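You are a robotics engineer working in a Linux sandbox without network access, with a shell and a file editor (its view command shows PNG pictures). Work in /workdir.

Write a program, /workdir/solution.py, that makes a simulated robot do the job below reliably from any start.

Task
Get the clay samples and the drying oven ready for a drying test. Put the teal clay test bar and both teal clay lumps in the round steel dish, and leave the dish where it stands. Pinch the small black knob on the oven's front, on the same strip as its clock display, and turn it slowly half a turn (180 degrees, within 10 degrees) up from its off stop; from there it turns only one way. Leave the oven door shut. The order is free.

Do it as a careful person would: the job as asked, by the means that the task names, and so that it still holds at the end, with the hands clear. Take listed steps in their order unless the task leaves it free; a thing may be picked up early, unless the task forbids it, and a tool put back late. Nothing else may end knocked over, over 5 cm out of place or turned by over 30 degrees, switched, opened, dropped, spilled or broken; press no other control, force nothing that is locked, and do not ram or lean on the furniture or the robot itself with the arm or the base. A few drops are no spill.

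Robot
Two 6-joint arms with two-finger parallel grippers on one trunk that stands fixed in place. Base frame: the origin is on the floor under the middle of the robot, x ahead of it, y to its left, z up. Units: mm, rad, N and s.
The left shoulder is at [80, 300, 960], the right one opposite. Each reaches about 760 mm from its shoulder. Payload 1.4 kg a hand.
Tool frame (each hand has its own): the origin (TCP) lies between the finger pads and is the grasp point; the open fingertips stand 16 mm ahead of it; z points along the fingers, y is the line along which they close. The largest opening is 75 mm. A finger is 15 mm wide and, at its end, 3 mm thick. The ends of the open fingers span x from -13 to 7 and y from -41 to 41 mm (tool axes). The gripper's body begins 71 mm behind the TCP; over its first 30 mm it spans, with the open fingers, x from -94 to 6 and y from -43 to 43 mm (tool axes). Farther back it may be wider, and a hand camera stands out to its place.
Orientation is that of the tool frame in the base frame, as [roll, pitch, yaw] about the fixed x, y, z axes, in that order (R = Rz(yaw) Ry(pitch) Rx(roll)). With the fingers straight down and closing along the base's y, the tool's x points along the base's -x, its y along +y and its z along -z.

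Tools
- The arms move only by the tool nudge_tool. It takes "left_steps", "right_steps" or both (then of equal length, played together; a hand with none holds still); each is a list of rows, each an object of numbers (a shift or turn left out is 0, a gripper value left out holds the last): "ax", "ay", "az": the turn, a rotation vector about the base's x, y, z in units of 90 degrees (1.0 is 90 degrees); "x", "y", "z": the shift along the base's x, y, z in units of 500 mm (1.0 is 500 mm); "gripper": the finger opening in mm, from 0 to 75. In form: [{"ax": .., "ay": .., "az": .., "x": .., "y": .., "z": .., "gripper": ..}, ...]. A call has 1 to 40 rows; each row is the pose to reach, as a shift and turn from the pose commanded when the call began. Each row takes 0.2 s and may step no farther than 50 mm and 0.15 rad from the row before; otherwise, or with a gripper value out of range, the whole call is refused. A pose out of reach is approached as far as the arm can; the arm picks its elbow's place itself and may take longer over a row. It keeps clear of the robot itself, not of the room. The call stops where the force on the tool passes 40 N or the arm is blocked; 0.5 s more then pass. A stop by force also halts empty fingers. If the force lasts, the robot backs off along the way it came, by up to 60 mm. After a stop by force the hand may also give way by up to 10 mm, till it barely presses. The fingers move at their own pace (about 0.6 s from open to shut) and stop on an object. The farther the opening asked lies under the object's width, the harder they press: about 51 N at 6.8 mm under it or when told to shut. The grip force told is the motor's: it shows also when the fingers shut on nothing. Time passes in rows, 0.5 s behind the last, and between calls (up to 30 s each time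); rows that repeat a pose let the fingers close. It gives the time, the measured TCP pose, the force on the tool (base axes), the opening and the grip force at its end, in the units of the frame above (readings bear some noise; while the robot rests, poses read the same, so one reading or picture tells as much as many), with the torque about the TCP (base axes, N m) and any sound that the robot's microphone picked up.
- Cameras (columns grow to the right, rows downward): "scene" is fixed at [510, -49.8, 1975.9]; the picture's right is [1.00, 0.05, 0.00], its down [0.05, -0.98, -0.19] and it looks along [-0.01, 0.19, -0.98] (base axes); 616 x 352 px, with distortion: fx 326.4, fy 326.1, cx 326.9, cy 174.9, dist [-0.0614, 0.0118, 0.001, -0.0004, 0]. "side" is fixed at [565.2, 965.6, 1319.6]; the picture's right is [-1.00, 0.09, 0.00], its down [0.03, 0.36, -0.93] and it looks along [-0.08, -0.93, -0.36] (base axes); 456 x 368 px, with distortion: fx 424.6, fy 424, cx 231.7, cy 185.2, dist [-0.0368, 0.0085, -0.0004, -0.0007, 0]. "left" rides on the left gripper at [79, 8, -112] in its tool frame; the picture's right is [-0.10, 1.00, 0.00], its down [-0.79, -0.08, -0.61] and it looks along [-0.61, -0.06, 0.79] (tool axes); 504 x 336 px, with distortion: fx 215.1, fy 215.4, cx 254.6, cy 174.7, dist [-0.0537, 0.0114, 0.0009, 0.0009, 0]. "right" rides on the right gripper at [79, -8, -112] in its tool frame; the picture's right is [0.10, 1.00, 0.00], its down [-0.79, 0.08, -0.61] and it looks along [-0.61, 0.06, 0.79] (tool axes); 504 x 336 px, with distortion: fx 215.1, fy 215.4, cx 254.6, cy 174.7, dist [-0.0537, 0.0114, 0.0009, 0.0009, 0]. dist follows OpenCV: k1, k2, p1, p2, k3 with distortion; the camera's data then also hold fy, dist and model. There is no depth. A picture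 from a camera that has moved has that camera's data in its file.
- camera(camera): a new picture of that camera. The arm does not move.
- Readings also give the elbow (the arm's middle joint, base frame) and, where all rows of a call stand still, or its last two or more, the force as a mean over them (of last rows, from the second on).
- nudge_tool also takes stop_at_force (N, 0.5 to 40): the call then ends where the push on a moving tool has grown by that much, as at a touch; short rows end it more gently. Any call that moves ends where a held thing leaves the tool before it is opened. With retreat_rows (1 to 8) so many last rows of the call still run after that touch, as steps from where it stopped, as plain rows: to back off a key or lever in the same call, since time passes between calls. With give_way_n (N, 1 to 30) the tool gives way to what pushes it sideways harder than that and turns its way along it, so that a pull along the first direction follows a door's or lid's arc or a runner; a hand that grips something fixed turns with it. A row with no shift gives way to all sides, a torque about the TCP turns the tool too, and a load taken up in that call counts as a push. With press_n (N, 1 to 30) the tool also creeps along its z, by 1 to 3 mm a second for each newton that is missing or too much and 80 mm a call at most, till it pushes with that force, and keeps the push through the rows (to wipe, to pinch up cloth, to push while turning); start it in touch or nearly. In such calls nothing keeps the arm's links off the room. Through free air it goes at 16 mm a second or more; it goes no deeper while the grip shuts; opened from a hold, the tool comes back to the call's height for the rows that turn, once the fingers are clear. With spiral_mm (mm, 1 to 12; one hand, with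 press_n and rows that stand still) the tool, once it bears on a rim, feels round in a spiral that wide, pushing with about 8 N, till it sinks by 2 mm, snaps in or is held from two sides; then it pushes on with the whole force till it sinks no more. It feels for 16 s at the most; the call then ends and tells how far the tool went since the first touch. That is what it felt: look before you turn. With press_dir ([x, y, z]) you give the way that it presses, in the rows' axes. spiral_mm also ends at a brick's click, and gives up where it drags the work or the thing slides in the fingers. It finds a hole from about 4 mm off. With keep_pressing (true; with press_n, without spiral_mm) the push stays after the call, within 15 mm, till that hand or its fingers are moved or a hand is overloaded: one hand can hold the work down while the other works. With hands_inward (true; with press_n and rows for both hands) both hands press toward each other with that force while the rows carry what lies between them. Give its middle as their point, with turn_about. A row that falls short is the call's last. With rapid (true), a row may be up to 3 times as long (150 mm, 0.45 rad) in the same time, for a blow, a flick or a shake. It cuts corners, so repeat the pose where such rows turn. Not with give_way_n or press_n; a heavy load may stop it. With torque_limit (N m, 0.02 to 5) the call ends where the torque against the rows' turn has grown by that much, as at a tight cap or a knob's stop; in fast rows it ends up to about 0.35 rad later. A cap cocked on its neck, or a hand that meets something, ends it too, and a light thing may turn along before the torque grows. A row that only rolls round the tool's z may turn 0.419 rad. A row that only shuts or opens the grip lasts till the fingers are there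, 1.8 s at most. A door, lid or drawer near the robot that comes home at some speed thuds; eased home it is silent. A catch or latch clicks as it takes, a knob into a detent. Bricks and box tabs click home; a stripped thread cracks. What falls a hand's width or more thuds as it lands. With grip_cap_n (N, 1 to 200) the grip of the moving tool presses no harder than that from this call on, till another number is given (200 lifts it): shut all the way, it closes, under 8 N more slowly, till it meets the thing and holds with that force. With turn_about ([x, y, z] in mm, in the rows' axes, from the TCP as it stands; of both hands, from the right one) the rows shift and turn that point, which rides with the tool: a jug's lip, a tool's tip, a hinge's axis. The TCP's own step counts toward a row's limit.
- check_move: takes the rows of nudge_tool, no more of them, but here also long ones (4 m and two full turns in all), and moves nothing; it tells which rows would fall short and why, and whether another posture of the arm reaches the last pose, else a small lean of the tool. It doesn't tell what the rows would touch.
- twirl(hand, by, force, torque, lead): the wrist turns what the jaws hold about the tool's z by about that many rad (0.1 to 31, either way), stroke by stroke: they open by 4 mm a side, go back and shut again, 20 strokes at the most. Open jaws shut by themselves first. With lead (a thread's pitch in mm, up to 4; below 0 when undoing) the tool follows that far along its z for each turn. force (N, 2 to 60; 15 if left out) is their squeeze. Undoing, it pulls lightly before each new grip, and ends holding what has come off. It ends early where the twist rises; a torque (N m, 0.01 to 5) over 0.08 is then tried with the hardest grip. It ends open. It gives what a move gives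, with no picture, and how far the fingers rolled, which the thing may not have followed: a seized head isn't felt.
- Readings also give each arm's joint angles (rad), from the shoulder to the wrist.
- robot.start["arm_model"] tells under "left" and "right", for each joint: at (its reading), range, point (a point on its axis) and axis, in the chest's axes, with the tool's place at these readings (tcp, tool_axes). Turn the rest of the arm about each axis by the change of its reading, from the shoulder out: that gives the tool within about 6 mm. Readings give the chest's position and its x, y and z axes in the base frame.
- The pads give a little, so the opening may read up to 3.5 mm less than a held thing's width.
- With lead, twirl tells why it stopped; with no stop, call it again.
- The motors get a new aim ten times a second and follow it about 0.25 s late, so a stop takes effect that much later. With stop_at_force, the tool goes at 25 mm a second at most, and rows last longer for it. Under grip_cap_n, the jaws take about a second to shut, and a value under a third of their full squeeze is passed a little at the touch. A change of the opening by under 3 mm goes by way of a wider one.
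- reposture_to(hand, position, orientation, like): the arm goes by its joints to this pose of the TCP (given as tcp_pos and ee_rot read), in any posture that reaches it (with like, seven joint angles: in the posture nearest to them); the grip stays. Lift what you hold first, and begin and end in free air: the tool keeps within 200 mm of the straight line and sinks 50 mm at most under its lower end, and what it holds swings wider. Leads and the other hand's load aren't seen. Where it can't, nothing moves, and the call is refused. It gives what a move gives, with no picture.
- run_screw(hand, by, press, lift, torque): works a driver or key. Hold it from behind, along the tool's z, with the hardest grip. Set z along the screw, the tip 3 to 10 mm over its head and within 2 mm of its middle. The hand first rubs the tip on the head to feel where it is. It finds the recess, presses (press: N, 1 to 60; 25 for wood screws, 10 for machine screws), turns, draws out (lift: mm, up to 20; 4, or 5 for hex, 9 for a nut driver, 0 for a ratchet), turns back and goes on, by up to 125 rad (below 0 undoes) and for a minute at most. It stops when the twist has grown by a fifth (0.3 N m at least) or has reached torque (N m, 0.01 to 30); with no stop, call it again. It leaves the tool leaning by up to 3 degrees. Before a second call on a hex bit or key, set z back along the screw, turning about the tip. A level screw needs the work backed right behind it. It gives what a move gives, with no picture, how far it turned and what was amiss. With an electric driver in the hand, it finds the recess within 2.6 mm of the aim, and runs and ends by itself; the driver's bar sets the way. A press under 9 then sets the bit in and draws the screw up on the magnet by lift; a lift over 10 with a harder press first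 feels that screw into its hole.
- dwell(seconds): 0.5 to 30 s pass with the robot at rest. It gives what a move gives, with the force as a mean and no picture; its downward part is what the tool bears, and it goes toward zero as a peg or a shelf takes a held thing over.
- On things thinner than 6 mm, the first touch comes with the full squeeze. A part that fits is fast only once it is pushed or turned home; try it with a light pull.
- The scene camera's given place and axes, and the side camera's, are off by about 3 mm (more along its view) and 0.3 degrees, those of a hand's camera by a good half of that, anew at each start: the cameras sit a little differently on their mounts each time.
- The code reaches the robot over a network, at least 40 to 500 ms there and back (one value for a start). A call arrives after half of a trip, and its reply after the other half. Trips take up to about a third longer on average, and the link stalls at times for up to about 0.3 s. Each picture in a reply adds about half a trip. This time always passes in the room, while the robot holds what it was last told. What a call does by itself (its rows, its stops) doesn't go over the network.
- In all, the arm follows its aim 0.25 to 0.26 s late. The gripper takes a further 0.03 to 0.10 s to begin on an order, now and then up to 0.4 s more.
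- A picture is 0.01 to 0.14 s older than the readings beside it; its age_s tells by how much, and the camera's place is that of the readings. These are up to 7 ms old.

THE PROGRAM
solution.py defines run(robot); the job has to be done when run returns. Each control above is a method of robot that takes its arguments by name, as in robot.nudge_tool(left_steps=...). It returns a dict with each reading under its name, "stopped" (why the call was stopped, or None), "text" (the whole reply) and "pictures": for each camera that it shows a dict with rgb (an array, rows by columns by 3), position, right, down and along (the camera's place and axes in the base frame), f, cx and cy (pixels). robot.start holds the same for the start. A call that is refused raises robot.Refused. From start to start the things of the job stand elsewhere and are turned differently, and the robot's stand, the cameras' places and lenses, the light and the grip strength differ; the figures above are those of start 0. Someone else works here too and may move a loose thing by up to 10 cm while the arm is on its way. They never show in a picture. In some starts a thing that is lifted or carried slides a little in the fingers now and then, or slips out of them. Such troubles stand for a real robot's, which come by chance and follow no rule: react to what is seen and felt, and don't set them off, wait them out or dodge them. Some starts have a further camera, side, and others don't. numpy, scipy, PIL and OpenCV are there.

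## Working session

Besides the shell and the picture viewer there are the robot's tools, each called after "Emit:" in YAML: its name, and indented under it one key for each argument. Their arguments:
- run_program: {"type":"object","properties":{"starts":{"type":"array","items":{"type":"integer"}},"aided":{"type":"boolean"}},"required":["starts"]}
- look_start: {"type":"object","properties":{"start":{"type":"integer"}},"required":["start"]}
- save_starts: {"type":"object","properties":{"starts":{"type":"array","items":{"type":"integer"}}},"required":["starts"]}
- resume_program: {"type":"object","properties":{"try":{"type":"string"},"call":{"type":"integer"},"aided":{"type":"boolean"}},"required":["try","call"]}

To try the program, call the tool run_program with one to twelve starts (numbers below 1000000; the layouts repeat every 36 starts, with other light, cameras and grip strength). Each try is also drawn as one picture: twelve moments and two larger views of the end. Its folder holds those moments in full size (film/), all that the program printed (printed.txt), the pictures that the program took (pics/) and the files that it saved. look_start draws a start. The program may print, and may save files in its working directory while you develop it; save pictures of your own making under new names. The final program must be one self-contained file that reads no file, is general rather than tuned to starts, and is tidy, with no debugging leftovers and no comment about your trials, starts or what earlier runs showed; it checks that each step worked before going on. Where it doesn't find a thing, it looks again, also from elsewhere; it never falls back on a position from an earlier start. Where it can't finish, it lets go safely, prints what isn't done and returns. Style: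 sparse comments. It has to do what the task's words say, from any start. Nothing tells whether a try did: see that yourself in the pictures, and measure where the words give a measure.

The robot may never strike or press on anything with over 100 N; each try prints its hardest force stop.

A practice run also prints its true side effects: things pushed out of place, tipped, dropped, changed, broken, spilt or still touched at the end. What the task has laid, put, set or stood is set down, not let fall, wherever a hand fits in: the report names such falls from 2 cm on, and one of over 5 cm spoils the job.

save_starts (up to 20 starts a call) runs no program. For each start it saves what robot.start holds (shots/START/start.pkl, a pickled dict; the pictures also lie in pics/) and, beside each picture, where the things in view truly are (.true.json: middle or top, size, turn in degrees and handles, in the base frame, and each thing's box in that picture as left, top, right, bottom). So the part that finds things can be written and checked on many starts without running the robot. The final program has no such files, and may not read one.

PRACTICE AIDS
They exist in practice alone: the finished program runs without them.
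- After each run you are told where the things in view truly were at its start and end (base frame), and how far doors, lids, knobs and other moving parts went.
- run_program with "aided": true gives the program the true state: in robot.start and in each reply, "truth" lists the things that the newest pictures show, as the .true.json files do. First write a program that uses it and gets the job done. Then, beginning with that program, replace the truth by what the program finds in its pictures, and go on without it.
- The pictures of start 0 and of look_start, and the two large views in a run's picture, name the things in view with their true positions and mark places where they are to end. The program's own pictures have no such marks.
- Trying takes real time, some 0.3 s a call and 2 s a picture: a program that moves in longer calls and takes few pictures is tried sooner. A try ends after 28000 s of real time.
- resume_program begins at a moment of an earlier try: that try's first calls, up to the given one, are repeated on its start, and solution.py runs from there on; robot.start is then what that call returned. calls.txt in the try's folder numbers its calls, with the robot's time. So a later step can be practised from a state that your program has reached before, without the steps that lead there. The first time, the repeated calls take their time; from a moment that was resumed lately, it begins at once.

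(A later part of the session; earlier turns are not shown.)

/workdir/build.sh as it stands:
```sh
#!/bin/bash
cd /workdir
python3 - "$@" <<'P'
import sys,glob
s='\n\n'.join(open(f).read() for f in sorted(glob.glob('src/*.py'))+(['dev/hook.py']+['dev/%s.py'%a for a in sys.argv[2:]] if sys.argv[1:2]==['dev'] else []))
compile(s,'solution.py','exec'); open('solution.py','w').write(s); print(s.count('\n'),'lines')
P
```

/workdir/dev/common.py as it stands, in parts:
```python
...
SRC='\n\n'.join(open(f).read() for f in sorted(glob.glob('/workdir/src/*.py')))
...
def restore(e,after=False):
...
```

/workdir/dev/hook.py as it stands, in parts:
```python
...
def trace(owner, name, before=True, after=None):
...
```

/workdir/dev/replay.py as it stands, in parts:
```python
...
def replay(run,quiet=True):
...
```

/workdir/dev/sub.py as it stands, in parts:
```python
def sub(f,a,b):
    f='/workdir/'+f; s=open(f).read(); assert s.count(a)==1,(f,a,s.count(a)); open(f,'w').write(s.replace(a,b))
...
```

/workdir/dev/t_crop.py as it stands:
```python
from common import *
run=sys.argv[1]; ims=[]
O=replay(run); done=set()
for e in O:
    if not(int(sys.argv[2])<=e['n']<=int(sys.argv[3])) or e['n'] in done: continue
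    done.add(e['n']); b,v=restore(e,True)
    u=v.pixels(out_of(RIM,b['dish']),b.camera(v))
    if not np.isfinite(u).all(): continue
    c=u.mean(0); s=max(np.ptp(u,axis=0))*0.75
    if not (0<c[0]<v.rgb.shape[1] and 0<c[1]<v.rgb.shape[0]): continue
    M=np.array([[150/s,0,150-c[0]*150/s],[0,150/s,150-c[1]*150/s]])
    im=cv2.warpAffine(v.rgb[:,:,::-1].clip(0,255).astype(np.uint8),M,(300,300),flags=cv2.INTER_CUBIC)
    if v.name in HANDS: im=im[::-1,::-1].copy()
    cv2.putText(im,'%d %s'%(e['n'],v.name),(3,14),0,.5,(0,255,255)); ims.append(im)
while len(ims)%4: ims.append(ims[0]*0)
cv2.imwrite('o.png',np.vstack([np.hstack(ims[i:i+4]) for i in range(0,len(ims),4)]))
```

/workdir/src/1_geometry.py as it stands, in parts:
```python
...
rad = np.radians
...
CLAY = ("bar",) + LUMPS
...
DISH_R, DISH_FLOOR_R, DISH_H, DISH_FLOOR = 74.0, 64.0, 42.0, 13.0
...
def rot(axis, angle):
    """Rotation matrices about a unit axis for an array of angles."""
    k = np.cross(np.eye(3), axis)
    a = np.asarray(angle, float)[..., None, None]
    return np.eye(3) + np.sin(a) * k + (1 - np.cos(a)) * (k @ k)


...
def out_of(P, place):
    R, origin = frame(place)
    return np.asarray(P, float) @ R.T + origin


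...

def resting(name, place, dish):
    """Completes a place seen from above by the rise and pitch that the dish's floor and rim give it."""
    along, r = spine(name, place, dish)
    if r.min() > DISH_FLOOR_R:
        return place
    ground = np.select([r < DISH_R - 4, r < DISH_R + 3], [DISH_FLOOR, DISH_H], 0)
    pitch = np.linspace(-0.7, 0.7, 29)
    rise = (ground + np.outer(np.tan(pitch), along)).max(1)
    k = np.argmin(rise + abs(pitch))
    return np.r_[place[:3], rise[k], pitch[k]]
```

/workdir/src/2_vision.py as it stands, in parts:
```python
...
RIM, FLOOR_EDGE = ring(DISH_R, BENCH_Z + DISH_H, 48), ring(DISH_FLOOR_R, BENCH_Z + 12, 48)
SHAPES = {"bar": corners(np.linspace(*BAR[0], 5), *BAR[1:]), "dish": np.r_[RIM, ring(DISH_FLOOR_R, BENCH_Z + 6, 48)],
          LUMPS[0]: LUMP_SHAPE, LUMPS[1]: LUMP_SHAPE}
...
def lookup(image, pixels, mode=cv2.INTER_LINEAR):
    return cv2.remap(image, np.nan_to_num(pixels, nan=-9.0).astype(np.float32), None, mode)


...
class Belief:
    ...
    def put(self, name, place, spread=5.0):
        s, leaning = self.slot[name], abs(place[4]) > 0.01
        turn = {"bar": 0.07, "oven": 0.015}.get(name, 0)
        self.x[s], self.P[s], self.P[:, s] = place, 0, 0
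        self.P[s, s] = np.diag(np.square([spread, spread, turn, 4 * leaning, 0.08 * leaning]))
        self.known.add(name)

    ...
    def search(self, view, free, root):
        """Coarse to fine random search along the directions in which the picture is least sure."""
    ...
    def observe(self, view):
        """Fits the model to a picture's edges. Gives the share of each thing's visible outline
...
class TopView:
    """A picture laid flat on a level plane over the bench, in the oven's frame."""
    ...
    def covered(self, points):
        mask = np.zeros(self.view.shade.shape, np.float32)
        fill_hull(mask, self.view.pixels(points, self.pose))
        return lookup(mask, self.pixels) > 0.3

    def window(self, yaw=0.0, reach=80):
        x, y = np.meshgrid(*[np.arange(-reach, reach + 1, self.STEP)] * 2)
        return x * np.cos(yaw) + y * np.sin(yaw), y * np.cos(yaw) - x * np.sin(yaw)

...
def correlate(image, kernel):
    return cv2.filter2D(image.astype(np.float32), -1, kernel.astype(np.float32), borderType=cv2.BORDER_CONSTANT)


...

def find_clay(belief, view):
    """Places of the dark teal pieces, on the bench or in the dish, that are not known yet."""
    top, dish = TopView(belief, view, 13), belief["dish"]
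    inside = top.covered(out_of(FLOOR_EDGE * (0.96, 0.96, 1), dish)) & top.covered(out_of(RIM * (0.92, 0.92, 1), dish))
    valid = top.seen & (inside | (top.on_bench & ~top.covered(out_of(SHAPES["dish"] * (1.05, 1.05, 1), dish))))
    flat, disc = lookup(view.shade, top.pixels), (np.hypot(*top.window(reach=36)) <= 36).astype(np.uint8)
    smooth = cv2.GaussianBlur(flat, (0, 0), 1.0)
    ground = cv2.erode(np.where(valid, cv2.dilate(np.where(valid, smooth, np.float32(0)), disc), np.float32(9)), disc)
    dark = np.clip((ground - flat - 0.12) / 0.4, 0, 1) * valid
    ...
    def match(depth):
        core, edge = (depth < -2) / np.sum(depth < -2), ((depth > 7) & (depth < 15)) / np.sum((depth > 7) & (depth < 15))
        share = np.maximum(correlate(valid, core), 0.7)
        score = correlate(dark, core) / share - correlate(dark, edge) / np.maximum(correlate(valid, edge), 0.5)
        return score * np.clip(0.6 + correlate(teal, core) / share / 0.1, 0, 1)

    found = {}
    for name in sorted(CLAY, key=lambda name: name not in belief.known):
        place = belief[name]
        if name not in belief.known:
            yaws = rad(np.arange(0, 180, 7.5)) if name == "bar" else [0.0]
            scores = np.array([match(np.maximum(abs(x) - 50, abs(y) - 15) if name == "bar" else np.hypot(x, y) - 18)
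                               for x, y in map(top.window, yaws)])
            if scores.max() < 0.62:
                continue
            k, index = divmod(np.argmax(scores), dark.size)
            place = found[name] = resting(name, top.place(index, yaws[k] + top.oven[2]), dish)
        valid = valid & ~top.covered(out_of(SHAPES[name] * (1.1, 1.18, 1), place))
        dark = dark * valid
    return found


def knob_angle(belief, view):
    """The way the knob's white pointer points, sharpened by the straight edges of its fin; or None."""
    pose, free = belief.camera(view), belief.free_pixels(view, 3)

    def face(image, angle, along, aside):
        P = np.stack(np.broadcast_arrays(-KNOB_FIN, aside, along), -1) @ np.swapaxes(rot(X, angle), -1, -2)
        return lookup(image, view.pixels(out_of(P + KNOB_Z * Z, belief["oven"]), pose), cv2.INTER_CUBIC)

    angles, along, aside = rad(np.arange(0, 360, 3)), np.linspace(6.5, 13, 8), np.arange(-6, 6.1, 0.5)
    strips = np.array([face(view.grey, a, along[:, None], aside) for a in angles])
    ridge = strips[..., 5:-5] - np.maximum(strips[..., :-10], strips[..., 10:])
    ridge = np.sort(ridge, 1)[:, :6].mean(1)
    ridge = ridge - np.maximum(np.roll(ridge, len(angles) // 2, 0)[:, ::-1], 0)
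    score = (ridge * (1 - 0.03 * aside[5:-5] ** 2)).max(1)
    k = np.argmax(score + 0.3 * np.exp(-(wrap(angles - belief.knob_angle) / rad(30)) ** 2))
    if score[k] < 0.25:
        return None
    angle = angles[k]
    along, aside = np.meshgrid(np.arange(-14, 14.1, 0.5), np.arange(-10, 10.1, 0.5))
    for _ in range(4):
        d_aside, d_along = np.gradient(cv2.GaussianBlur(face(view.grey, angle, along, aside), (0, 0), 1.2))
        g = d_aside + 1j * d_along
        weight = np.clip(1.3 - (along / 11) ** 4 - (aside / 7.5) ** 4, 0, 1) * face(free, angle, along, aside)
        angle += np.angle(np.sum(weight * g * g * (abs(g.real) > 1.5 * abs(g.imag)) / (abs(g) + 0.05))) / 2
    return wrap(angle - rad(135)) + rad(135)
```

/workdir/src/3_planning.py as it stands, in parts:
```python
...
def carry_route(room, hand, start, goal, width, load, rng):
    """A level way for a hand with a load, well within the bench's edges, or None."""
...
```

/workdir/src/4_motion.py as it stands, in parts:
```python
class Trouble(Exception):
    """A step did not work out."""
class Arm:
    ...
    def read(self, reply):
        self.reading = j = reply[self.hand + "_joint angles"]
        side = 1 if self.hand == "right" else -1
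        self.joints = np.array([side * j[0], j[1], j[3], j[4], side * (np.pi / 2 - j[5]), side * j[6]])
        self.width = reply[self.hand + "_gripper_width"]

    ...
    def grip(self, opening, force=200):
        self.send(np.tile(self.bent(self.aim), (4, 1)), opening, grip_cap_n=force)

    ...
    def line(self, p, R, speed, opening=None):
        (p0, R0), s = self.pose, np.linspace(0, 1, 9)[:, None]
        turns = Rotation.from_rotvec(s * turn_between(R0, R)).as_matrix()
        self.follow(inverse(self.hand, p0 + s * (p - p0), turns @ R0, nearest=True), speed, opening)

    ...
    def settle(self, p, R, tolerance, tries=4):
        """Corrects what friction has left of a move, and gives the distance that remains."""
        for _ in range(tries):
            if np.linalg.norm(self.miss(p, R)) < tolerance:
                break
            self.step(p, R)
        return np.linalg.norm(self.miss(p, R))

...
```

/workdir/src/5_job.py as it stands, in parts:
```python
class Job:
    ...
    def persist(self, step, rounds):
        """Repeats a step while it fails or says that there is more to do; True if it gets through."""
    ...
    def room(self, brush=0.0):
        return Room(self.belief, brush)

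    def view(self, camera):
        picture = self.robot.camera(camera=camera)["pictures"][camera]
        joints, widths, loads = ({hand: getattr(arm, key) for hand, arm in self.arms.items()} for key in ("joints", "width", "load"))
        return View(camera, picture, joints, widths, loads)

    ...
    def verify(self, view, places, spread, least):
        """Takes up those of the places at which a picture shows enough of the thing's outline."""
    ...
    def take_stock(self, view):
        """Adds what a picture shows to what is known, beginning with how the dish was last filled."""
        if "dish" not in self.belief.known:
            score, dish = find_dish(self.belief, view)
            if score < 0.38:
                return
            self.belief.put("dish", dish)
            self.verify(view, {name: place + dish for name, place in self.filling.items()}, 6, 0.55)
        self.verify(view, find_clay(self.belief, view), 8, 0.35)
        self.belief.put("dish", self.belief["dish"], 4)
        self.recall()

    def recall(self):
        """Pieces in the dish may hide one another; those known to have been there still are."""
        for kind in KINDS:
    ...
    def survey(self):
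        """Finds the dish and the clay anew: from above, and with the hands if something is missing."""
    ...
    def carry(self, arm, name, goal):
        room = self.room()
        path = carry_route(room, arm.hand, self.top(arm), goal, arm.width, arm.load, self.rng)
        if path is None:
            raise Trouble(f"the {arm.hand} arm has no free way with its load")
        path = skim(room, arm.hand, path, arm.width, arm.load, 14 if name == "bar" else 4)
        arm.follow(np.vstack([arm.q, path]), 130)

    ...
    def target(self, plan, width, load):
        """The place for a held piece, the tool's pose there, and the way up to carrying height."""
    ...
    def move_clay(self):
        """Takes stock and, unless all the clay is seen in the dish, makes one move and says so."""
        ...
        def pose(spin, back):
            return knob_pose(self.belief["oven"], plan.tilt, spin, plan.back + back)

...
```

```bash
cd /workdir && sed -n '100,260p' runs/037_start217/trace.txt | grep -v "TRUE\|held\|observe(view:scene\|find_dish" | awk '!/^      #/ || /stopped/' | cut -c1-260; echo; sed -n '150,185p' runs/037_start222/trace.txt | grep -v TRUE | cut -c1-220
```

```text
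   #69 find_clay( view:scene) -> {seco:[639.4 195.2   0.    0.    0. ]} 
   #69 survey() -> None {bar:[588.9 -53.3 -17.4  13.    0. ] dish:[583.4 -67.9   0.    0.    0. ] firs:[549.6 -90.4 -15.   13.    0. ] oven:[ 715.4 -186.1    0.2    0.     0. ] seco:[639.6 196.5   0.2   0.    0. ]} in [bar first lump]
#69 t108 pick(left T(-2.6 second lump left t51 l0 s-2 o70 h-15 None))
   #71 observe(view:left) -> {bar:0.89 dish:0.87 oven:0.98 seco:1.00} off [ 0.8  1.3 -1.5  2.8  0.2 -1.1] tcp [-1.5  8.1 -8.9]
   #73 observe(view:left) -> {bar:0.85 dish:0.83 oven:0.95 seco:1.00} off [ 0.7  1.3 -1.3  2.7  0.1 -1. ] tcp [-2.1  6.6 -9.7]
   #80 approach([624.1 203.9 917.5] arr 2.00) -> 1.62 err [ 1.  -0.8  0.5] sag [-0.1 -0.  -0.3 -0.   0.2  0. ]
   #84 pick(left T(-2.6 second lump left t51 l0 s-2 o70 h-15 None)) -> None {bar:[588.3 -53.5 -18.   13.    0. ] dish:[583.3 -68.8   0.    0.    0. ] firs:[549.8 -90.5 -15.   13.    0. ] oven:[ 715.6 -186.2    0.1    0.     0. ]} in [bar first lump]
#84 t129 set_down(left T(-2.6 second lump left t51 l0 s-2 o70 h-15 None))
#86 t132 let_go(left)
Setback: the left hand has lost its load.
#88 t136 survey()
   #91 find_clay( view:scene) -> {seco:[643.8  69.    0.    0.    0. ]} 
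   #91 survey() -> None {bar:[589.2 -53.3 -17.4  13.    0. ] dish:[583.3 -67.9   0.    0.    0. ] firs:[549.7 -90.4 -15.   13.    0. ] oven:[ 715.3 -186.3    0.1    0.     0. ] seco:[643.7  69.6   0.1   0.    0. ]} in [bar first lump]
#91 t140 pick(left T(-2.4 second lump left t51 l0 s-2 o70 h-15 None))
   #93 observe(view:left) -> {bar:0.82 dish:0.94 oven:0.92 seco:1.00} off [ 0.7  1.3 -1.5  2.6  0.3 -0.9] tcp [  0.3   8.  -10. ]
   #96 observe(view:left) -> {bar:0.83 dish:0.88 firs:1.00 oven:0.92 seco:1.00} off [ 0.5  1.4 -1.4  2.7  0.3 -0.9] tcp [ -0.8   6.3 -10.6]
   #101 approach([628.5  75.2 917.5] arr 2.00) -> 1.20 err [ 0.2 -0.5  0.9] sag [-0.2 -0.2 -0.4 -0.1  0.2  0. ]
   #105 pick(left T(-2.4 second lump left t51 l0 s-2 o70 h-15 None)) -> None {bar:[588.2 -53.7 -18.1  13.    0. ] dish:[584.1 -69.5   0.    0.    0. ] firs:[551.1 -90.5 -15.   13.    0. ] oven:[ 715.5 -186.3    0.1    0.     0. ]} in [bar first lump]
#105 t161 set_down(left T(-2.4 second lump left t51 l0 s-2 o70 h-15 None))
#107 t163 let_go(left)
   #114 approach([635.7  74.3 919.6] arr 3) -> 5.27 err [ 2.8 -0.7  3.9] sag [-0.2 -0.2 -0.4 -0.   0.2  0. ]
Setback: the left arm has no free way with its load.
#116 t175 survey()
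   #119 find_clay( view:scene) -> {seco:[654.  69.   0.   0.   0.]} 
   #119 survey() -> None {bar:[589.  -53.3 -17.5  13.    0. ] dish:[583.3 -67.9   0.    0.    0. ] firs:[549.8 -90.4 -15.   13.    0. ] oven:[ 715.3 -186.3    0.1    0.     0. ] seco:[653.8  69.6   0.1   0.    0. ]} in [bar first lump]
#119 t179 pick(left T(-3.9 second lump left t51 l0 s-2 o70 h-15 [542.9  73.4  -0.3   0.    0. ]))
   #121 observe(view:left) -> {bar:0.87 dish:0.97 oven:0.95 seco:0.97} off [ 0.7  1.4 -1.6  2.6  0.4 -0.9] tcp [  0.5   7.9 -10. ]
   #124 observe(view:left) -> {bar:0.86 dish:0.90 oven:0.94 seco:0.94} off [ 0.5  1.4 -1.5  2.6  0.4 -0.9] tcp [ -0.6   6.2 -10.8]
   #132 approach([638.3  76.2 917.5] arr 2.00) -> 0.45 err [ 0.1 -0.   0.4] sag [-0.1 -0.1 -0.3  0.1  0.1 -0. ]
   #136 pick(left T(-3.9 second lump left t51 l0 s-2 o70 h-15 [542.9  73.4  -0.3   0.    0. ])) -> None {bar:[588.  -53.5 -18.1  13.    0. ] dish:[583.5 -69.8   0.    0.    0. ] firs:[550.9 -90.4 -15.   13.    0. ] oven:[ 715.5 -186.3    0.1    0.     0. ]} in
#136 t203 set_down(left T(-3.9 second lump left t51 l0 s-2 o70 h-15 [542.9  73.4  -0.3   0.    0. ]))
   #140 approach([534.4  75.7 917.5] arr 2.50) -> 1.70 err [-0.8  1.3  0.5] sag [-0.1 -0.1 -0.2 -0.2  0.2 -0. ]
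   #140 set_down(left T(-3.9 second lump left t51 l0 s-2 o70 h-15 [542.9  73.4  -0.3   0.    0. ])) -> None {bar:[588.2 -53.4 -18.   13.    0. ] dish:[583.3 -68.5   0.    0.    0. ] firs:[550.7 -90.4 -15.   13.    0. ] oven:[ 715.5 -186.4    0.1    0.     0. ]
#140 t208 let_go(left)
#142 t212 survey()
   #145 find_clay( view:scene) -> {seco:[548.1  72.8   0.    0.    0. ]} 
   #145 survey() -> None {bar:[589.  -53.3 -17.6  13.    0. ] dish:[583.5 -67.9   0.    0.    0. ] firs:[550.  -90.5 -15.   13.    0. ] oven:[ 715.4 -186.4    0.1    0.     0. ] seco:[547.1  72.2   0.1   0.    0. ]} in [bar first lump]
#145 t216 calibrate(right)
#145 t216 look_out(right [ 645.4 -186.5    0. ])
   #147 observe(view:right) -> {bar:0.58 dish:0.93 firs:0.69 oven:0.98} off [ 0.1  0.5 -0.8  1.4 -0.   1.3] tcp [-2.2  0.7 -1.9]
   #147 look_out(right [ 645.4 -186.5    0. ]) -> view:right 
#147 t221 look_out(right [645.2 -26.5   0. ])
   #149 observe(view:right) -> {bar:0.67 dish:0.89 firs:0.92 oven:0.92 seco:1.00} off [-0.2  0.7 -0.7  1.2  0.2  0.7] tcp [-1.1 -1.6 -3.4]
   #149 look_out(right [645.2 -26.5   0. ]) -> view:right 
#149 t224 pick(right T(8.9 second lump right t45 l0 s-2 o70 h15 None))
   #151 observe(view:right) -> {bar:0.71 dish:0.84 firs:0.92 oven:0.98 seco:1.00} off [-0.2  0.5 -0.8  1.3  0.   0.7] tcp [-0.2 -2.5 -3. ]
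   #158 approach([534.7  69.5 918.3] arr 2.00) -> 1.39 err [1.  0.5 0.5] sag [-0.  -0.1 -0.  -0.2  0.   0. ]
#162 t244 let_go(right)
   #165 approach([540.3  70.8 917. ] arr 3) -> 11.09 err [4.6 4.  8.7] sag [-0.  -0.1  0.1  0.   0.   0. ]
Setback: the second lump slides in the fingers.
#167 t250 survey()
   #170 find_clay( view:scene) -> {seco:[551.8  78.7   0.    0.    0. ]} 
   #170 survey() -> None {bar:[589.1 -53.3 -17.5  13.    0. ] dish:[583.6 -67.9   0.    0.    0. ] firs:[550.  -90.6 -15.   13.    0. ] oven:[ 715.7 -186.2    0.2    0.     0. ] seco:[551.7  77.6   0.2   0.    0. ]} in [bar first lump]

      #96 t191 l rows 2 tcp [517.9 263.5 948.9] F [-8.2 -0.3 -1.4] w 70.0 0.1  
      #97 t192 l rows 2 tcp [524.  262.  942.5] F [-3.   0.1  1.7] w 70.0 0.1  
      #98 t194 l rows 2 tcp [530.9 262.4 936.6] F [-6.3 -0.3 -0.1] w 70.0 0.0  
      #99 t195 l rows 2 tcp [534.1 263.6 927.2] F [-4.  -0.6 -0.2] w 70.0 0.1  
   #99 approach([536.7 260.2 916.9] arr 2.00) -> 1.17 err [-0.9  0.4 -0.1] sag [ 0.  -0.  -0.2  0.1 -0.  -0.1]
      #100 t196 l rows 2 tcp [537.  262.8 925. ] F [0.9 0.1 2.5] w 70.0 0.0  
      #101 t198 l rows 2 tcp [536.5 263.2 923.6] F [-0.8  0.7  1.2] w 70.0 0.0  
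      #102 t201 l rows 4 tcp [536.5 263.9 923.4] F [-0.2 -0.4  1.1] w 44.1 29.2  
      #103 t202 l rows 3 tcp [535.7 263.5 936.5] F [-0.8 -0.8 -2.8] w 44.1 28.9  
   #103 pick(left T(4.0 second lump left t55 l0 s-2 o70 h0 None)) -> None {bar:[ 554.4 -117.6   25.8   13.     0. ] dish:[ 560.7 -134.8    0.     0.     0. ] firs:[ 589.2 -157.    30.    13.     0. ] oven:[ 717.5 -245.7 
#103 t202 set_down(left T(4.0 second lump left t55 l0 s-2 o70 h0 None))
   #104 observe(view:scene) -> {bar:0.87 dish:0.69 firs:1.00 oven:0.98} 
      #105 t209 l rows 21 tcp [540.5 -98.  985.1] F [-5.2  5.4 -0.5] w 43.8 27.4  
      #106 t214 l rows 21 tcp [ 537.6 -163.5  986. ] F [-12.1  11.8  -3.6] w 43.8 27.3  
   #107 observe(view:left) -> {} off [-0.1  2.  -1.9  2.1  1.  -4.4] tcp [ -2.3  -0.1 -14.9]
      #108 t221 l rows 21 tcp [543.3 -93.9 982.8] F [ 7.3 -6.   0.9] w 43.8 27.2  
      #109 t226 l rows 21 tcp [535.2 262.1 935.1] F [ 4.3  0.  -1. ] w 43.8 26.9  
#109 t226 let_go(left)
      #110 t228 l rows 3 tcp [535.6 262.9 931.6] F [-1.2  0.3  2.3] w 43.8 27.0  
      #111 t229 l rows 2 tcp [536.2 263.2 923.7] F [-0.7 -0.2  3. ] w 43.8 27.3  
   #111 approach([537.8 260.6 912.4] arr 3) -> 2.52 err [0.7 1.  2.2] sag [ 0.  -0.  -0.2 -0.1 -0.  -0. ]
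      #112 t231 l rows 4 tcp [537.3 262.7 924.9] F [-0.1  0.2  2.4] w 53.9 0.0  
      #113 t233 l rows 8 tcp [500.7 263.  979.5] F [ 6.4  0.3 -0.7] w 53.9 0.1  
Setback: the dish is not seen where it was.
#113 t233 survey()
      #114 t236 l rows 7 tcp [ 391.3  298.9 1065.3] F [3.7 0.  1.7] w 53.9 0.2  
   #116 find_dish( view:scene) -> [0.54 [ 562.1 -138.7    0.     0.     0. ]] 
   #116 observe(view:scene) -> {bar:0.82 dish:0.70 firs:1.00 oven:0.99} 
   #116 find_clay( view:scene) -> {seco:[541.3 261.1   0.    0.    0. ]} 
   #116 observe(view:scene) -> {bar:0.82 dish:0.70 firs:1.00 oven:0.99 seco:1.00} 
   #116 survey() -> None {bar:[ 555.  -116.2   26.8   13.     0. ] dish:[ 561.  -137.7    0.     0.     0. ] firs:[ 589.6 -158.6   30.    13.     0. ] oven:[ 717.4 -245.9    0.1    0.     0. ] seco:[540.9 261.3   0.1   0
#116 t237 pick(left T(4.0 second lump left t55 l0 s-2 o70 h0 None))
      #117 t242 l rows 7 tcp [490.8 263.7 979.4] F [-2.6  1.1 -0.1] w 69.6 0.1  
   #118 observe(view:left) -> {oven:0.96 seco:0.93} off [-0.1  2.2 -1.9  2.3  1.  -4.7] tcp [ 1.8 -2.  -9. ]
```

```bash
cd /workdir && sed -n '/#158 t325 set_down/,/#187 t388/p' runs/037_start219/trace.txt | cut -c1-170;  sed -n '/#208 t424 set_down/,/#232 t472/p' runs/037_start219/trace.txt | cut -c1-170; cd dev; python3 t_crop.py 037_start219 159 237
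```

```text
#158 t325 set_down(left T(6.8 first lump left t51 l0 s-2 o70 h0 None))
   #159 observe(view:scene) -> {bar:0.96 dish:0.97 oven:0.92 seco:1.00} 
      #160 t331 l rows 22 tcp [588.3 -13.3 975.9] F [-1.7  2.  -0.2] w 28.6 25.2  
      #161 t336 l rows 22 tcp [585.9 -63.2 971.4] F [-6.4  6.1 -2.1] w 28.6 25.0  
   #162 observe(view:left) -> {bar:0.78 dish:0.81 oven:0.91 seco:0.06} off [-0.1 -0.4  0.3  0.4  0.5 -2.4] tcp [-2.2 -0.6  1.6]
      #163 t340 l rows 4 tcp [590.6 -63.8 971. ] F [ 0.   0.5 -1.8] w 28.6 25.4  
      #164 t341 l rows 2 tcp [588.1 -63.2 972.7] F [10.5 -8.1  1.3] w 28.6 25.3  
      #165 t342 l rows 2 tcp [588.4 -63.6 978.1] F [-0.4  0.5 -1.8] w 28.6 25.0  
      #166 t344 l rows 4 tcp [588.8 -63.7 970.2] F [-3.6  4.  -0.4] w 28.6 25.7  
      #167 t346 l rows 3 tcp [589.2 -64.4 962.7] F [ 4.5 -3.8  2.1] w 28.6 24.7  
      #168 t347 l rows 3 tcp [594.4 -68.6 961.6] F [ 8.  -6.6  5.6] w 28.6 25.4  
      #169 t349 l rows 4 tcp [593.9 -68.  961.6] F [ 8.4 -5.2  4.1] w 28.6 25.8  
      #170 t350 l rows 2 tcp [593.9 -67.2 960.8] F [ 4.6 -3.8  4.9] w 28.6 24.8  
   #170 approach([586.6 -64.7 933.8] arr 2.50) -> 30.99 err [ 5.3 -3.8 30.1] sag [ 0.1 -0.3  0.2 -0.4 -0.   0. ]
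      #171 t356 l rows 22 tcp [597.6 -57.6 976.4] F [ 3.  -3.   0.5] w 28.6 25.5  
   #172 observe(view:left) -> {bar:0.70 dish:0.79 oven:0.89 seco:0.17} off [-0.3 -0.4  0.2  0.6  0.7 -2.2] tcp [-3.8 -1.3  1.9]
      #173 t358 l rows 3 tcp [598.  -57.5 963.6] F [-7.2  5.1 -1.5] w 28.6 25.4  
      #174 t360 l rows 3 tcp [598.5 -56.7 964.8] F [13.3 -9.6  2.2] w 28.6 25.7  
      #175 t362 l rows 2 tcp [597.6 -58.1 962.8] F [ 1.7 -1.3 -0.2] w 28.6 25.6  
      #176 t363 l rows 3 tcp [599.8 -59.3 962.2] F [-1.2  0.7  0.1] w 28.6 24.8  
      #177 t365 l rows 3 tcp [603.  -63.1 961.3] F [-4.3  3.3  1.3] w 28.6 24.8  
      #178 t366 l rows 2 tcp [602.1 -62.  961.9] F [ 5.4 -4.1  0.3] w 28.6 25.8  
      #179 t367 l rows 2 tcp [603.  -60.6 960.7] F [-1.4  1.2  1.1] w 28.6 25.5  
   #179 approach([595.6 -58.2 933.8] arr 2.50) -> 30.40 err [ 4.2 -4.1 29.6] sag [ 0.1 -0.3  0.1 -0.3 -0.   0.1]
      #180 t371 l rows 11 tcp [599.  -56.9 973.7] F [-5.9  3.3 -1.7] w 28.6 25.5  
   #181 observe(view:left) -> {bar:0.71 dish:0.78 oven:0.98 seco:0.25} off [-0.4 -0.4  0.2  0.6  0.7 -2.2] tcp [-4.1 -2.1  1.7]
      #182 t373 l rows 3 tcp [599.2 -57.  964. ] F [ 5.9 -4.4  3. ] w 28.6 25.0  
      #183 t375 l rows 3 tcp [603.2 -58.7 961.9] F [ 3.9 -2.7  4.3] w 28.6 24.7  
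      #184 t376 l rows 2 tcp [602.  -60.4 962.1] F [ 6.9 -4.5  3.2] w 28.6 25.6  
      #185 t378 l rows 2 tcp [599.8 -58.9 962.1] F [ 8.8 -5.9  1.3] w 28.6 24.8  
   #185 approach([594.4 -60.1 933.8] arr 2.50) -> 30.15 err [ 1.7 -0.9 30.1] sag [ 0.1 -0.2 -0.2 -0.1 -0.   0.1]
      #186 t383 l rows 23 tcp [599.5 -10.2 979.7] F [ 5.1 -2.6  0.7] w 28.6 25.6  
      #187 t388 l rows 22 tcp [645.  357.4 932.5] F [-6.  -0.5 -1.5] w 28.1 26.0  
#208 t424 set_down(left T(7.4 first lump left t51 l0 s-2 o70 h0 None))
   #209 observe(view:scene) -> {bar:0.88 dish:0.96 oven:0.93 seco:1.00} 
      #210 t430 l rows 21 tcp [585.9   0.8 963.2] F [ 1.4 -0.2 -1. ] w 35.0 25.8  
      #211 t435 l rows 21 tcp [583.8 -62.8 967.8] F [-4.6  4.8 -1.2] w 35.0 26.1  
   #212 observe(view:left) -> {bar:0.69 dish:0.86 oven:0.91 seco:0.14} off [-0.2 -0.2  0.3  0.1  0.5 -2.3] tcp [-2.  -1.5 -0.3]
      #213 t438 l rows 2 tcp [588.5 -62.5 971.4] F [-5.3  3.7 -2.4] w 35.0 26.2  
      #214 t439 l rows 3 tcp [587.9 -62.8 972. ] F [-1.6  1.5 -1.9] w 35.0 25.6  
      #215 t441 l rows 4 tcp [588.1 -63.  961.2] F [-2.7  2.6 -1. ] w 35.0 26.1  
      #216 t443 l rows 4 tcp [592.1 -66.4 953.1] F [-8.8  7.1 -3. ] w 35.0 25.3  
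      #217 t445 l rows 4 tcp [590.1 -64.  953.9] F [ 3.9 -2.9  0.1] w 35.0 25.5  
      #218 t446 l rows 3 tcp [589.5 -66.1 952.9] F [ 4.8 -2.6  2.3] w 35.0 25.9  
      #219 t448 l rows 2 tcp [592.8 -65.6 951.3] F [-0.7 -0.5  4.4] w 35.0 26.1  
      #220 t449 l rows 2 tcp [591.2 -67.6 951.6] F [ 1.6 -2.1  2.9] w 35.0 25.8  
   #220 approach([586.1 -64.7 930.5] arr 2.50) -> 23.58 err [ 4.3 -3.8 22.7] sag [-0.1  0.  -0.3  0.2  0.1  0. ]
      #221 t456 l rows 31 tcp [590.7 -56.9 971.4] F [-7.5  4.7 -2.2] w 35.0 26.1  
   #222 observe(view:left) -> {bar:0.72 dish:0.81 oven:0.93 seco:0.19} off [-0.4 -0.1  0.2  0.   0.5 -2.3] tcp [-2.6 -3.7  0. ]
      #223 t459 l rows 3 tcp [592.1 -51.3 971. ] F [-8.3  5.8 -4.9] w 35.0 25.3  
      #224 t460 l rows 2 tcp [593.7 -51.6 982. ] F [ 2.5 -1.3 -0.6] w 35.0 26.0  
      #225 t462 l rows 3 tcp [593.8 -54.  976.8] F [ 1.2 -1.6  2.2] w 35.0 25.8  
      #226 t463 l rows 2 tcp [592.2 -51.9 962.4] F [ 1.2 -1.4  0.6] w 35.0 25.8  
      #227 t465 l rows 6 tcp [592.5 -52.7 946.1] F [-0.2  0.6 -0.6] w 35.0 26.2  
      #228 t467 l rows 3 tcp [592.2 -53.2 950.2] F [ 9.  -7.7  1.6] w 35.0 25.7  
      #229 t468 l rows 3 tcp [591.8 -52.1 943.9] F [-4.5  3.5 -2.6] w 35.0 25.8  
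      #230 t470 l rows 3 tcp [593.8 -53.2 931.6] F [ 3.9 -4.4  2.4] w 35.0 25.8  
      #231 t471 l rows 2 tcp [593.8 -55.3 930.8] F [ 1.3 -1.3 -0.8] w 35.0 25.8  
      #232 t472 l rows 2 tcp [594.6 -54.5 931.5] F [ 8.  -6.7  1.5] w 35.0 25.3  
```

View /workdir/dev/o.png

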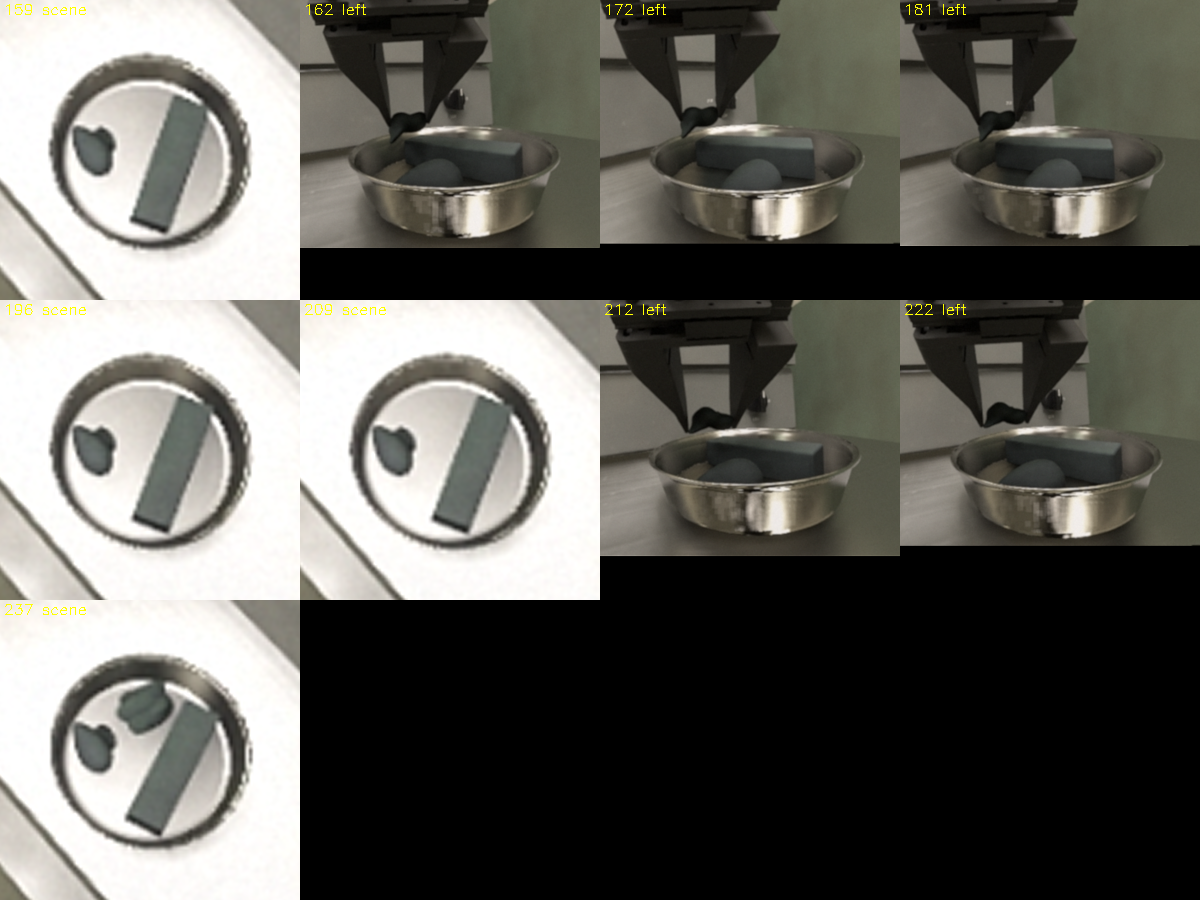

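```bash
cd /workdir && cat > dev/t_width.py <<'E'
import re,glob,numpy as np
rows=[]
for f in sorted(glob.glob('runs/0*/trace.txt')):
    if int(f[5:8])<14: continue
    L=open(f).read().split('\n')
    idx=[i for i,l in enumerate(L) if re.match(r'#\d+ t\d+ pick\(',l)]
    for a,b in zip(idx,idx[1:]+[len(L)]):
        m=re.search(r'T\((\S+) (bar|first lump|second lump) (\w+) t(\S+) l(\S+)',L[a])
        if not m or m[2]=='bar': continue
        seg=L[a:b]; w=None
        for l in seg:
            k=re.search(r' w (\S+) (\S+)',l)
            if k and float(k[2])>15: w=float(k[1]); break
        sb=[l[9:50] for l in seg if l.startswith('Setback')]
        tries=sum('approach' in l for l in seg[:next((i for i,l in enumerate(seg) if 'let_go' in l),len(seg))])
        if w is not None: rows.append((w,int(m[4]),f[5:-10],tries,sb[:1]))
rows.sort()
W=np.array([r[0] for r in rows]); bad=np.array([bool(r[4]) for r in rows]); T=np.array([r[3]>2 for r in rows])
for lo,hi in ((0,18),(18,28),(28,32),(32,36),(36,40),(40,44),(44,48),(48,70)):
    k=(W>=lo)&(W<hi); print(lo,hi,k.sum(),'setbacks',bad[k].sum(),'retries',T[k].sum())
for r in rows:
    if r[0]<33: print(r)
E
python3 dev/t_width.py
```

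```text
0 18 2 setbacks 2 retries 0
18 28 3 setbacks 0 retries 0
28 32 36 setbacks 12 retries 1
32 36 52 setbacks 14 retries 7
36 40 22 setbacks 5 retries 1
40 44 47 setbacks 11 retries 5
44 48 54 setbacks 12 retries 2
48 70 0 setbacks 0 retries 0
(0.0, 38, '016_start19', 1, ['the left hand has lost its load.'])
(0.0, 55, '034_start33', 1, ['the fingers missed the first lump.'])
(25.7, 45, '016_start15', 2, [])
(26.5, 45, '014_start2', 2, [])
(27.4, 51, '016_start30', 2, [])
(28.6, 45, '034_start12', 1, ['SHIFT dish [21.7 33.6]'])
(28.7, 55, '019_start12', 2, [])
(28.9, 45, '022_start34', 1, ['the left hand has lost its load.'])
(29.0, 38, '037_start227', 1, ['the left arm was stopped (stopped in row '])
(29.1, 30, '034_start12', 1, ['the right hand has lost its load.'])
(29.1, 55, '031_start29', 2, [])
(29.2, 45, '016_start17', 2, [])
(29.5, 51, '037_start217', 1, ['the left arm has no free way with its loa'])
(29.6, 45, '015_start30', 2, [])
(29.7, 30, '037_start220', 2, [])
(30.0, 38, '021_start11', 2, [])
(30.0, 38, '022_start23', 2, [])
(30.0, 45, '016_start1', 2, [])
(30.0, 45, '022_start23', 2, [])
(30.0, 51, '019_start17', 1, ['the left hand has lost its load.'])
(30.1, 30, '019_start12', 2, [])
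(30.1, 38, '037_start225', 2, [])
(30.3, 51, '016_start18', 2, ['the dish is not seen where it was.'])
(30.4, 30, '022_start27', 2, [])
(30.4, 38, '032_start27', 2, [])
(30.4, 38, '037_start225', 2, [])
(30.4, 45, '022_start22', 2, [])
(30.4, 45, '022_start33', 2, [])
(30.4, 45, '034_start12', 2, ['SHIFT first lump [-28.2  85.5]'])
(30.4, 45, '034_start22', 2, ['SHIFT second lump [13.1  7.3]'])
(30.4, 51, '016_start1', 2, [])
(30.6, 38, '019_start9', 2, [])
(30.6, 38, '019_start9', 2, [])
(30.6, 51, '034_start1', 1, ['SHIFT dish [-10.9  38.5]'])
(30.7, 38, '037_start227', 2, [])
(30.9, 51, '037_start219', 4, ['the first lump cannot be set down.'])
(31.0, 30, '022_start25', 2, [])
(31.1, 30, '022_start26', 2, [])
(31.1, 30, '037_start220', 2, [])
(31.2, 55, '034_start1', 2, ['SHIFT second lump [ -8.5 -59.4]'])
(31.3, 45, '022_start21', 2, [])
(32.0, 30, '020_start11', 2, [])
(32.1, 30, '022_start29', 2, [])
(32.1, 51, '032_start17', 1, ['the left hand has lost its load.'])
(32.1, 51, '037_start216', 2, [])
(32.1, 55, '022_start29', 1, ['the dish is not seen where it was.'])
(32.3, 51, '022_start22', 2, [])
(32.3, 55, '034_start22', 2, ['SHIFT first lump [ 25.1 -31.2]'])
(32.4, 51, '019_start0', 2, [])
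(32.7, 45, '022_start21', 2, [])
(32.7, 55, '016_start16', 3, [])
```

```bash
cd /workdir && cp -r src dev/src_v2 && cat dev/sub.py dev/extra.py | head -70 && python3 - <<'E'
import sys; sys.path.insert(0,'dev')
p='src/2_vision.py'; s=open(p).read()
old=s[s.index('def find_clay(belief, view):'):s.index('def knob_angle(')]
new='''def find_clay(belief, view, on_rim=False):
    """Places of the dark teal pieces that are not known yet: on the bench and in the dish, or of a bar on its rim."""
    top, dish = TopView(belief, view, 13 + DISH_H * on_rim), belief["dish"]
    inside = top.covered(out_of(FLOOR_EDGE * (0.96, 0.96, 1), dish)) & top.covered(out_of(RIM * (0.92, 0.92, 1), dish))
    outside = top.on_bench & ~top.covered(out_of(SHAPES["dish"] * (1.05, 1.05, 1), dish))
    valid = top.seen & (inside | outside | on_rim)
    allowed = (abs(np.linalg.norm(top.world[..., :2] - dish[:2], axis=2) - DISH_FLOOR_R) < 16) | (not on_rim)
    flat, disc = lookup(view.shade, top.pixels), (np.hypot(*top.window(reach=36)) <= 36).astype(np.uint8)
    smooth = cv2.GaussianBlur(flat, (0, 0), 1.0)
    ground = cv2.erode(np.where(valid, cv2.dilate(np.where(valid, smooth, np.float32(0)), disc), np.float32(9)), disc)
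    dark = np.clip((ground - flat - 0.12) / 0.4, 0, 1) * valid
    teal = lookup(view.teal, top.pixels) * valid

    def match(depth):
        core, edge = (depth < -2) / np.sum(depth < -2), ((depth > 7) & (depth < 15)) / np.sum((depth > 7) & (depth < 15))
        share = np.maximum(correlate(valid, core), 0.7)
        score = correlate(dark, core) / share - correlate(dark, edge) / np.maximum(correlate(valid, edge), 0.5)
        return allowed * score * np.clip(0.6 + correlate(teal, core) / share / 0.1, 0, 1)

    found = {}
    for name in ["bar"] if on_rim else sorted(CLAY, key=lambda name: name not in belief.known):
        place = belief[name]
        if name not in belief.known:
            yaws = rad(np.arange(0, 180, 7.5)) if name == "bar" else [0.0]
            scores = np.array([match(np.maximum(abs(x) - 50, abs(y) - 15) if name == "bar" else np.hypot(x, y) - 18)
                               for x, y in map(top.window, yaws)])
            if scores.max() < 0.62:
                continue
            k, index = divmod(np.argmax(scores), dark.size)
            place = found[name] = resting(name, top.place(index, yaws[k] + top.oven[2]), dish, on_rim)
        valid = valid & ~top.covered(out_of(SHAPES[name] * (1.1, 1.18, 1), place))
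        dark = dark * valid
    return found


'''
open(p,'w').write(s.replace(old,new))
p='src/1_geometry.py'; s=open(p).read()
s=s.replace('def resting(name, place, dish):','def resting(name, place, dish, on_rim):').replace('    if r.min() > DISH_FLOOR_R:\n        return place','    if r.min() > DISH_FLOOR_R and not on_rim:\n        return place')
open(p,'w').write(s)
E
cat > dev/t_rim.py <<'E'
import common
from common import *
exec(compile(SRC.replace("            if scores.max() < 0.62:\n","            SC.append(scores.max())\n            if scores.max() < 0.62:\n"),'S','exec'),common.__dict__)
common.SC=SC=[]
for run in sys.argv[1:]:
    done=set(); out=[]
    for e in replay(run):
        if e['n'] in done or 'dish' not in e['known'] or 'survey' not in e['callers']: continue
        done.add(e['n']); b,v=restore(e,True); had='bar' in b.known; b.known.discard('bar')
        f=common.find_clay(b,v,True); sh=None
        if f:
            b.put('bar',f['bar'],8); sh=b.observe(v).get('bar')
        out.append('%d%s%s:%.2f'%(e['n'],e['name'][0],'*'*had,SC[-1])+(' %s %s'%(b['bar']*(1,1,57,1,57),sh) if f else ''))
    print(run,' '.join(out))
E
cd dev && python3 t_rim.py 037_start219 037_start217 037_start222 037_start227
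```

```text
def sub(f,a,b):
    f='/workdir/'+f; s=open(f).read(); assert s.count(a)==1,(f,a,s.count(a)); open(f,'w').write(s.replace(a,b))
def between(f,a,b,new):
    f='/workdir/'+f; s=open(f).read(); assert s.count(a)==1,(f,a,s.count(a)); i=s.index(a); j=s.index(b,i); open(f,'w').write(s[:i]+new+s[j:])
_fo = find_oven
def find_oven(belief, view):
    r = _fo(belief, view)
    return [(50, r[0][1] + (0, 150, 0, 0, 0))] * 0 + [(s / 3, p) for s, p in r[3:4] + r[:3]]
def rr(robot):
    j = Job(robot); ok = j.persist(j.find_workplace, 4); print('Setback? found', ok, j.belief['oven'])
    if ok: j.survey(); j.use('left')
real_run = rr
037_start219 8s:0.52 33s:0.87 [553.28 -26.45  28.12  42.     0.  ] 0.9615384615384616 35r:0.63 [532.68 -34.    27.31  35.44  25.81] 0.5555555555555556 39l:0.51 41l:0.65 [556.76 -30.63  29.66  42.     0.  ] 0.9222222222222223 43l:0.71 [557.77 -29.59  28.8   42.     0.  ] 0.9107142857142857 45l:0.06 47l:0.00 51r:0.77 [538.96 -57.86  32.91  36.41  13.88] 0.3333333333333333 55l:0.00 57l:0.00 93s:0.53 118s:0.51 144s*:0.61 196s*:0.61 237s*:0.56 293s*:0.56
037_start217 8s:0.45 38s*:0.49 69s*:0.53 91s*:0.52 119s*:0.53 145s*:0.52 170s*:0.52 198s*:0.55 237s*:0.56
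037_start222 8s:0.30 30s:0.72 [589.85 -98.3   56.95  32.8  -21.82] 0.7272727272727273 53s*:0.61 87s*:0.65 [583.01 -95.86  31.67  32.41 -20.77] 0.7391304347826086 116s*:0.65 [581.32 -95.73  32.26  32.85 -17.81] 0.6521739130434783 154s*:0.62 [578.82 -98.75  31.79  32.27 -22.05] 0.6818181818181818 196s*:0.63 [580.36 -98.88  33.75  32.37 -21.05] 0.6818181818181818
037_start227 8s:0.36 33s:0.35 60s*:0.56 81s*:0.56 108s*:0.59 125s*:0.60 146s*:0.59 176s*:0.54 221s*:0.53
```

```bash
cd /workdir && python3 - <<'E'
import sys; sys.path.insert(0,'dev')
from sub import *
sub('src/5_job.py','''        self.belief.put("dish", self.belief["dish"], 4)
        self.recall()
''','''        self.belief.put("dish", self.belief["dish"], 4)
        self.recall()
        if "bar" not in self.clay:
            self.verify(view, find_clay(self.belief, view, on_rim=True), 8, 0.6)
''')
E
cat > dev/extra.py <<'E'
_sd = Job.set_down
DONE = []
def sd(j, arm, plan):
    if DONE or plan.name != 'bar' or plan.spot is not None: return _sd(j, arm, plan)
    DONE.append(1)
    k = int(abs(SPY.start['left_ft_force'][0] * 1000 + SPY.start['right_tcp_pos'][2] * 10 + SPY.start['left_tcp_pos'][2] * 10)) 
    cases = [(90, 66), (90, 63), (0, 58), (0, 84), (45, 62), (60, 70), (30, 78), (90, 57), (75, 66)]
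    ang, r = cases[CASE % len(cases)] if 'CASE' in globals() else cases[k % len(cases)]
    spot, p, R, way = j.target(plan, arm.width + 2, arm.load)
    dish, best = j.belief['dish'], None
    for a in (ang, -ang, 180 + ang, 180 - ang):
        c = dish[:2] + r * (rot(Z, spot[2] + rad(a)) @ X)[:2]
        goal = p + way + np.r_[c - spot[:2], 0]
        if carry_route(j.room(), arm.hand, j.top(arm), (goal, R), arm.width, arm.load, j.rng) is not None:
            d = np.linalg.norm(goal - arm.pose[0])
            if best is None or d < best[0]: best = d, goal, c
    print('Setback? DROP case', ang, r, best)
    if best is None: return _sd(j, arm, plan)
    j.carry(arm, 'bar', (best[1], R)); arm.settle(best[1] - 8 * Z, R, 2)
    arm.load = None; arm.grip(60); arm.line(arm.pose[0] + 25 * Z, R, 60)
    raise Trouble('imitated slip')
Job.set_down = sd
def rr(robot):
    j = Job(robot); j.persist(j.find_workplace, 4)
    def step():
        if j.bar_laid and 'bar' in j.contents: j.survey(); return False
        return j.move_clay()
    j.persist(step, 9)
real_run = rr
E
./build.sh dev extra
```

```text
1737 lines
```

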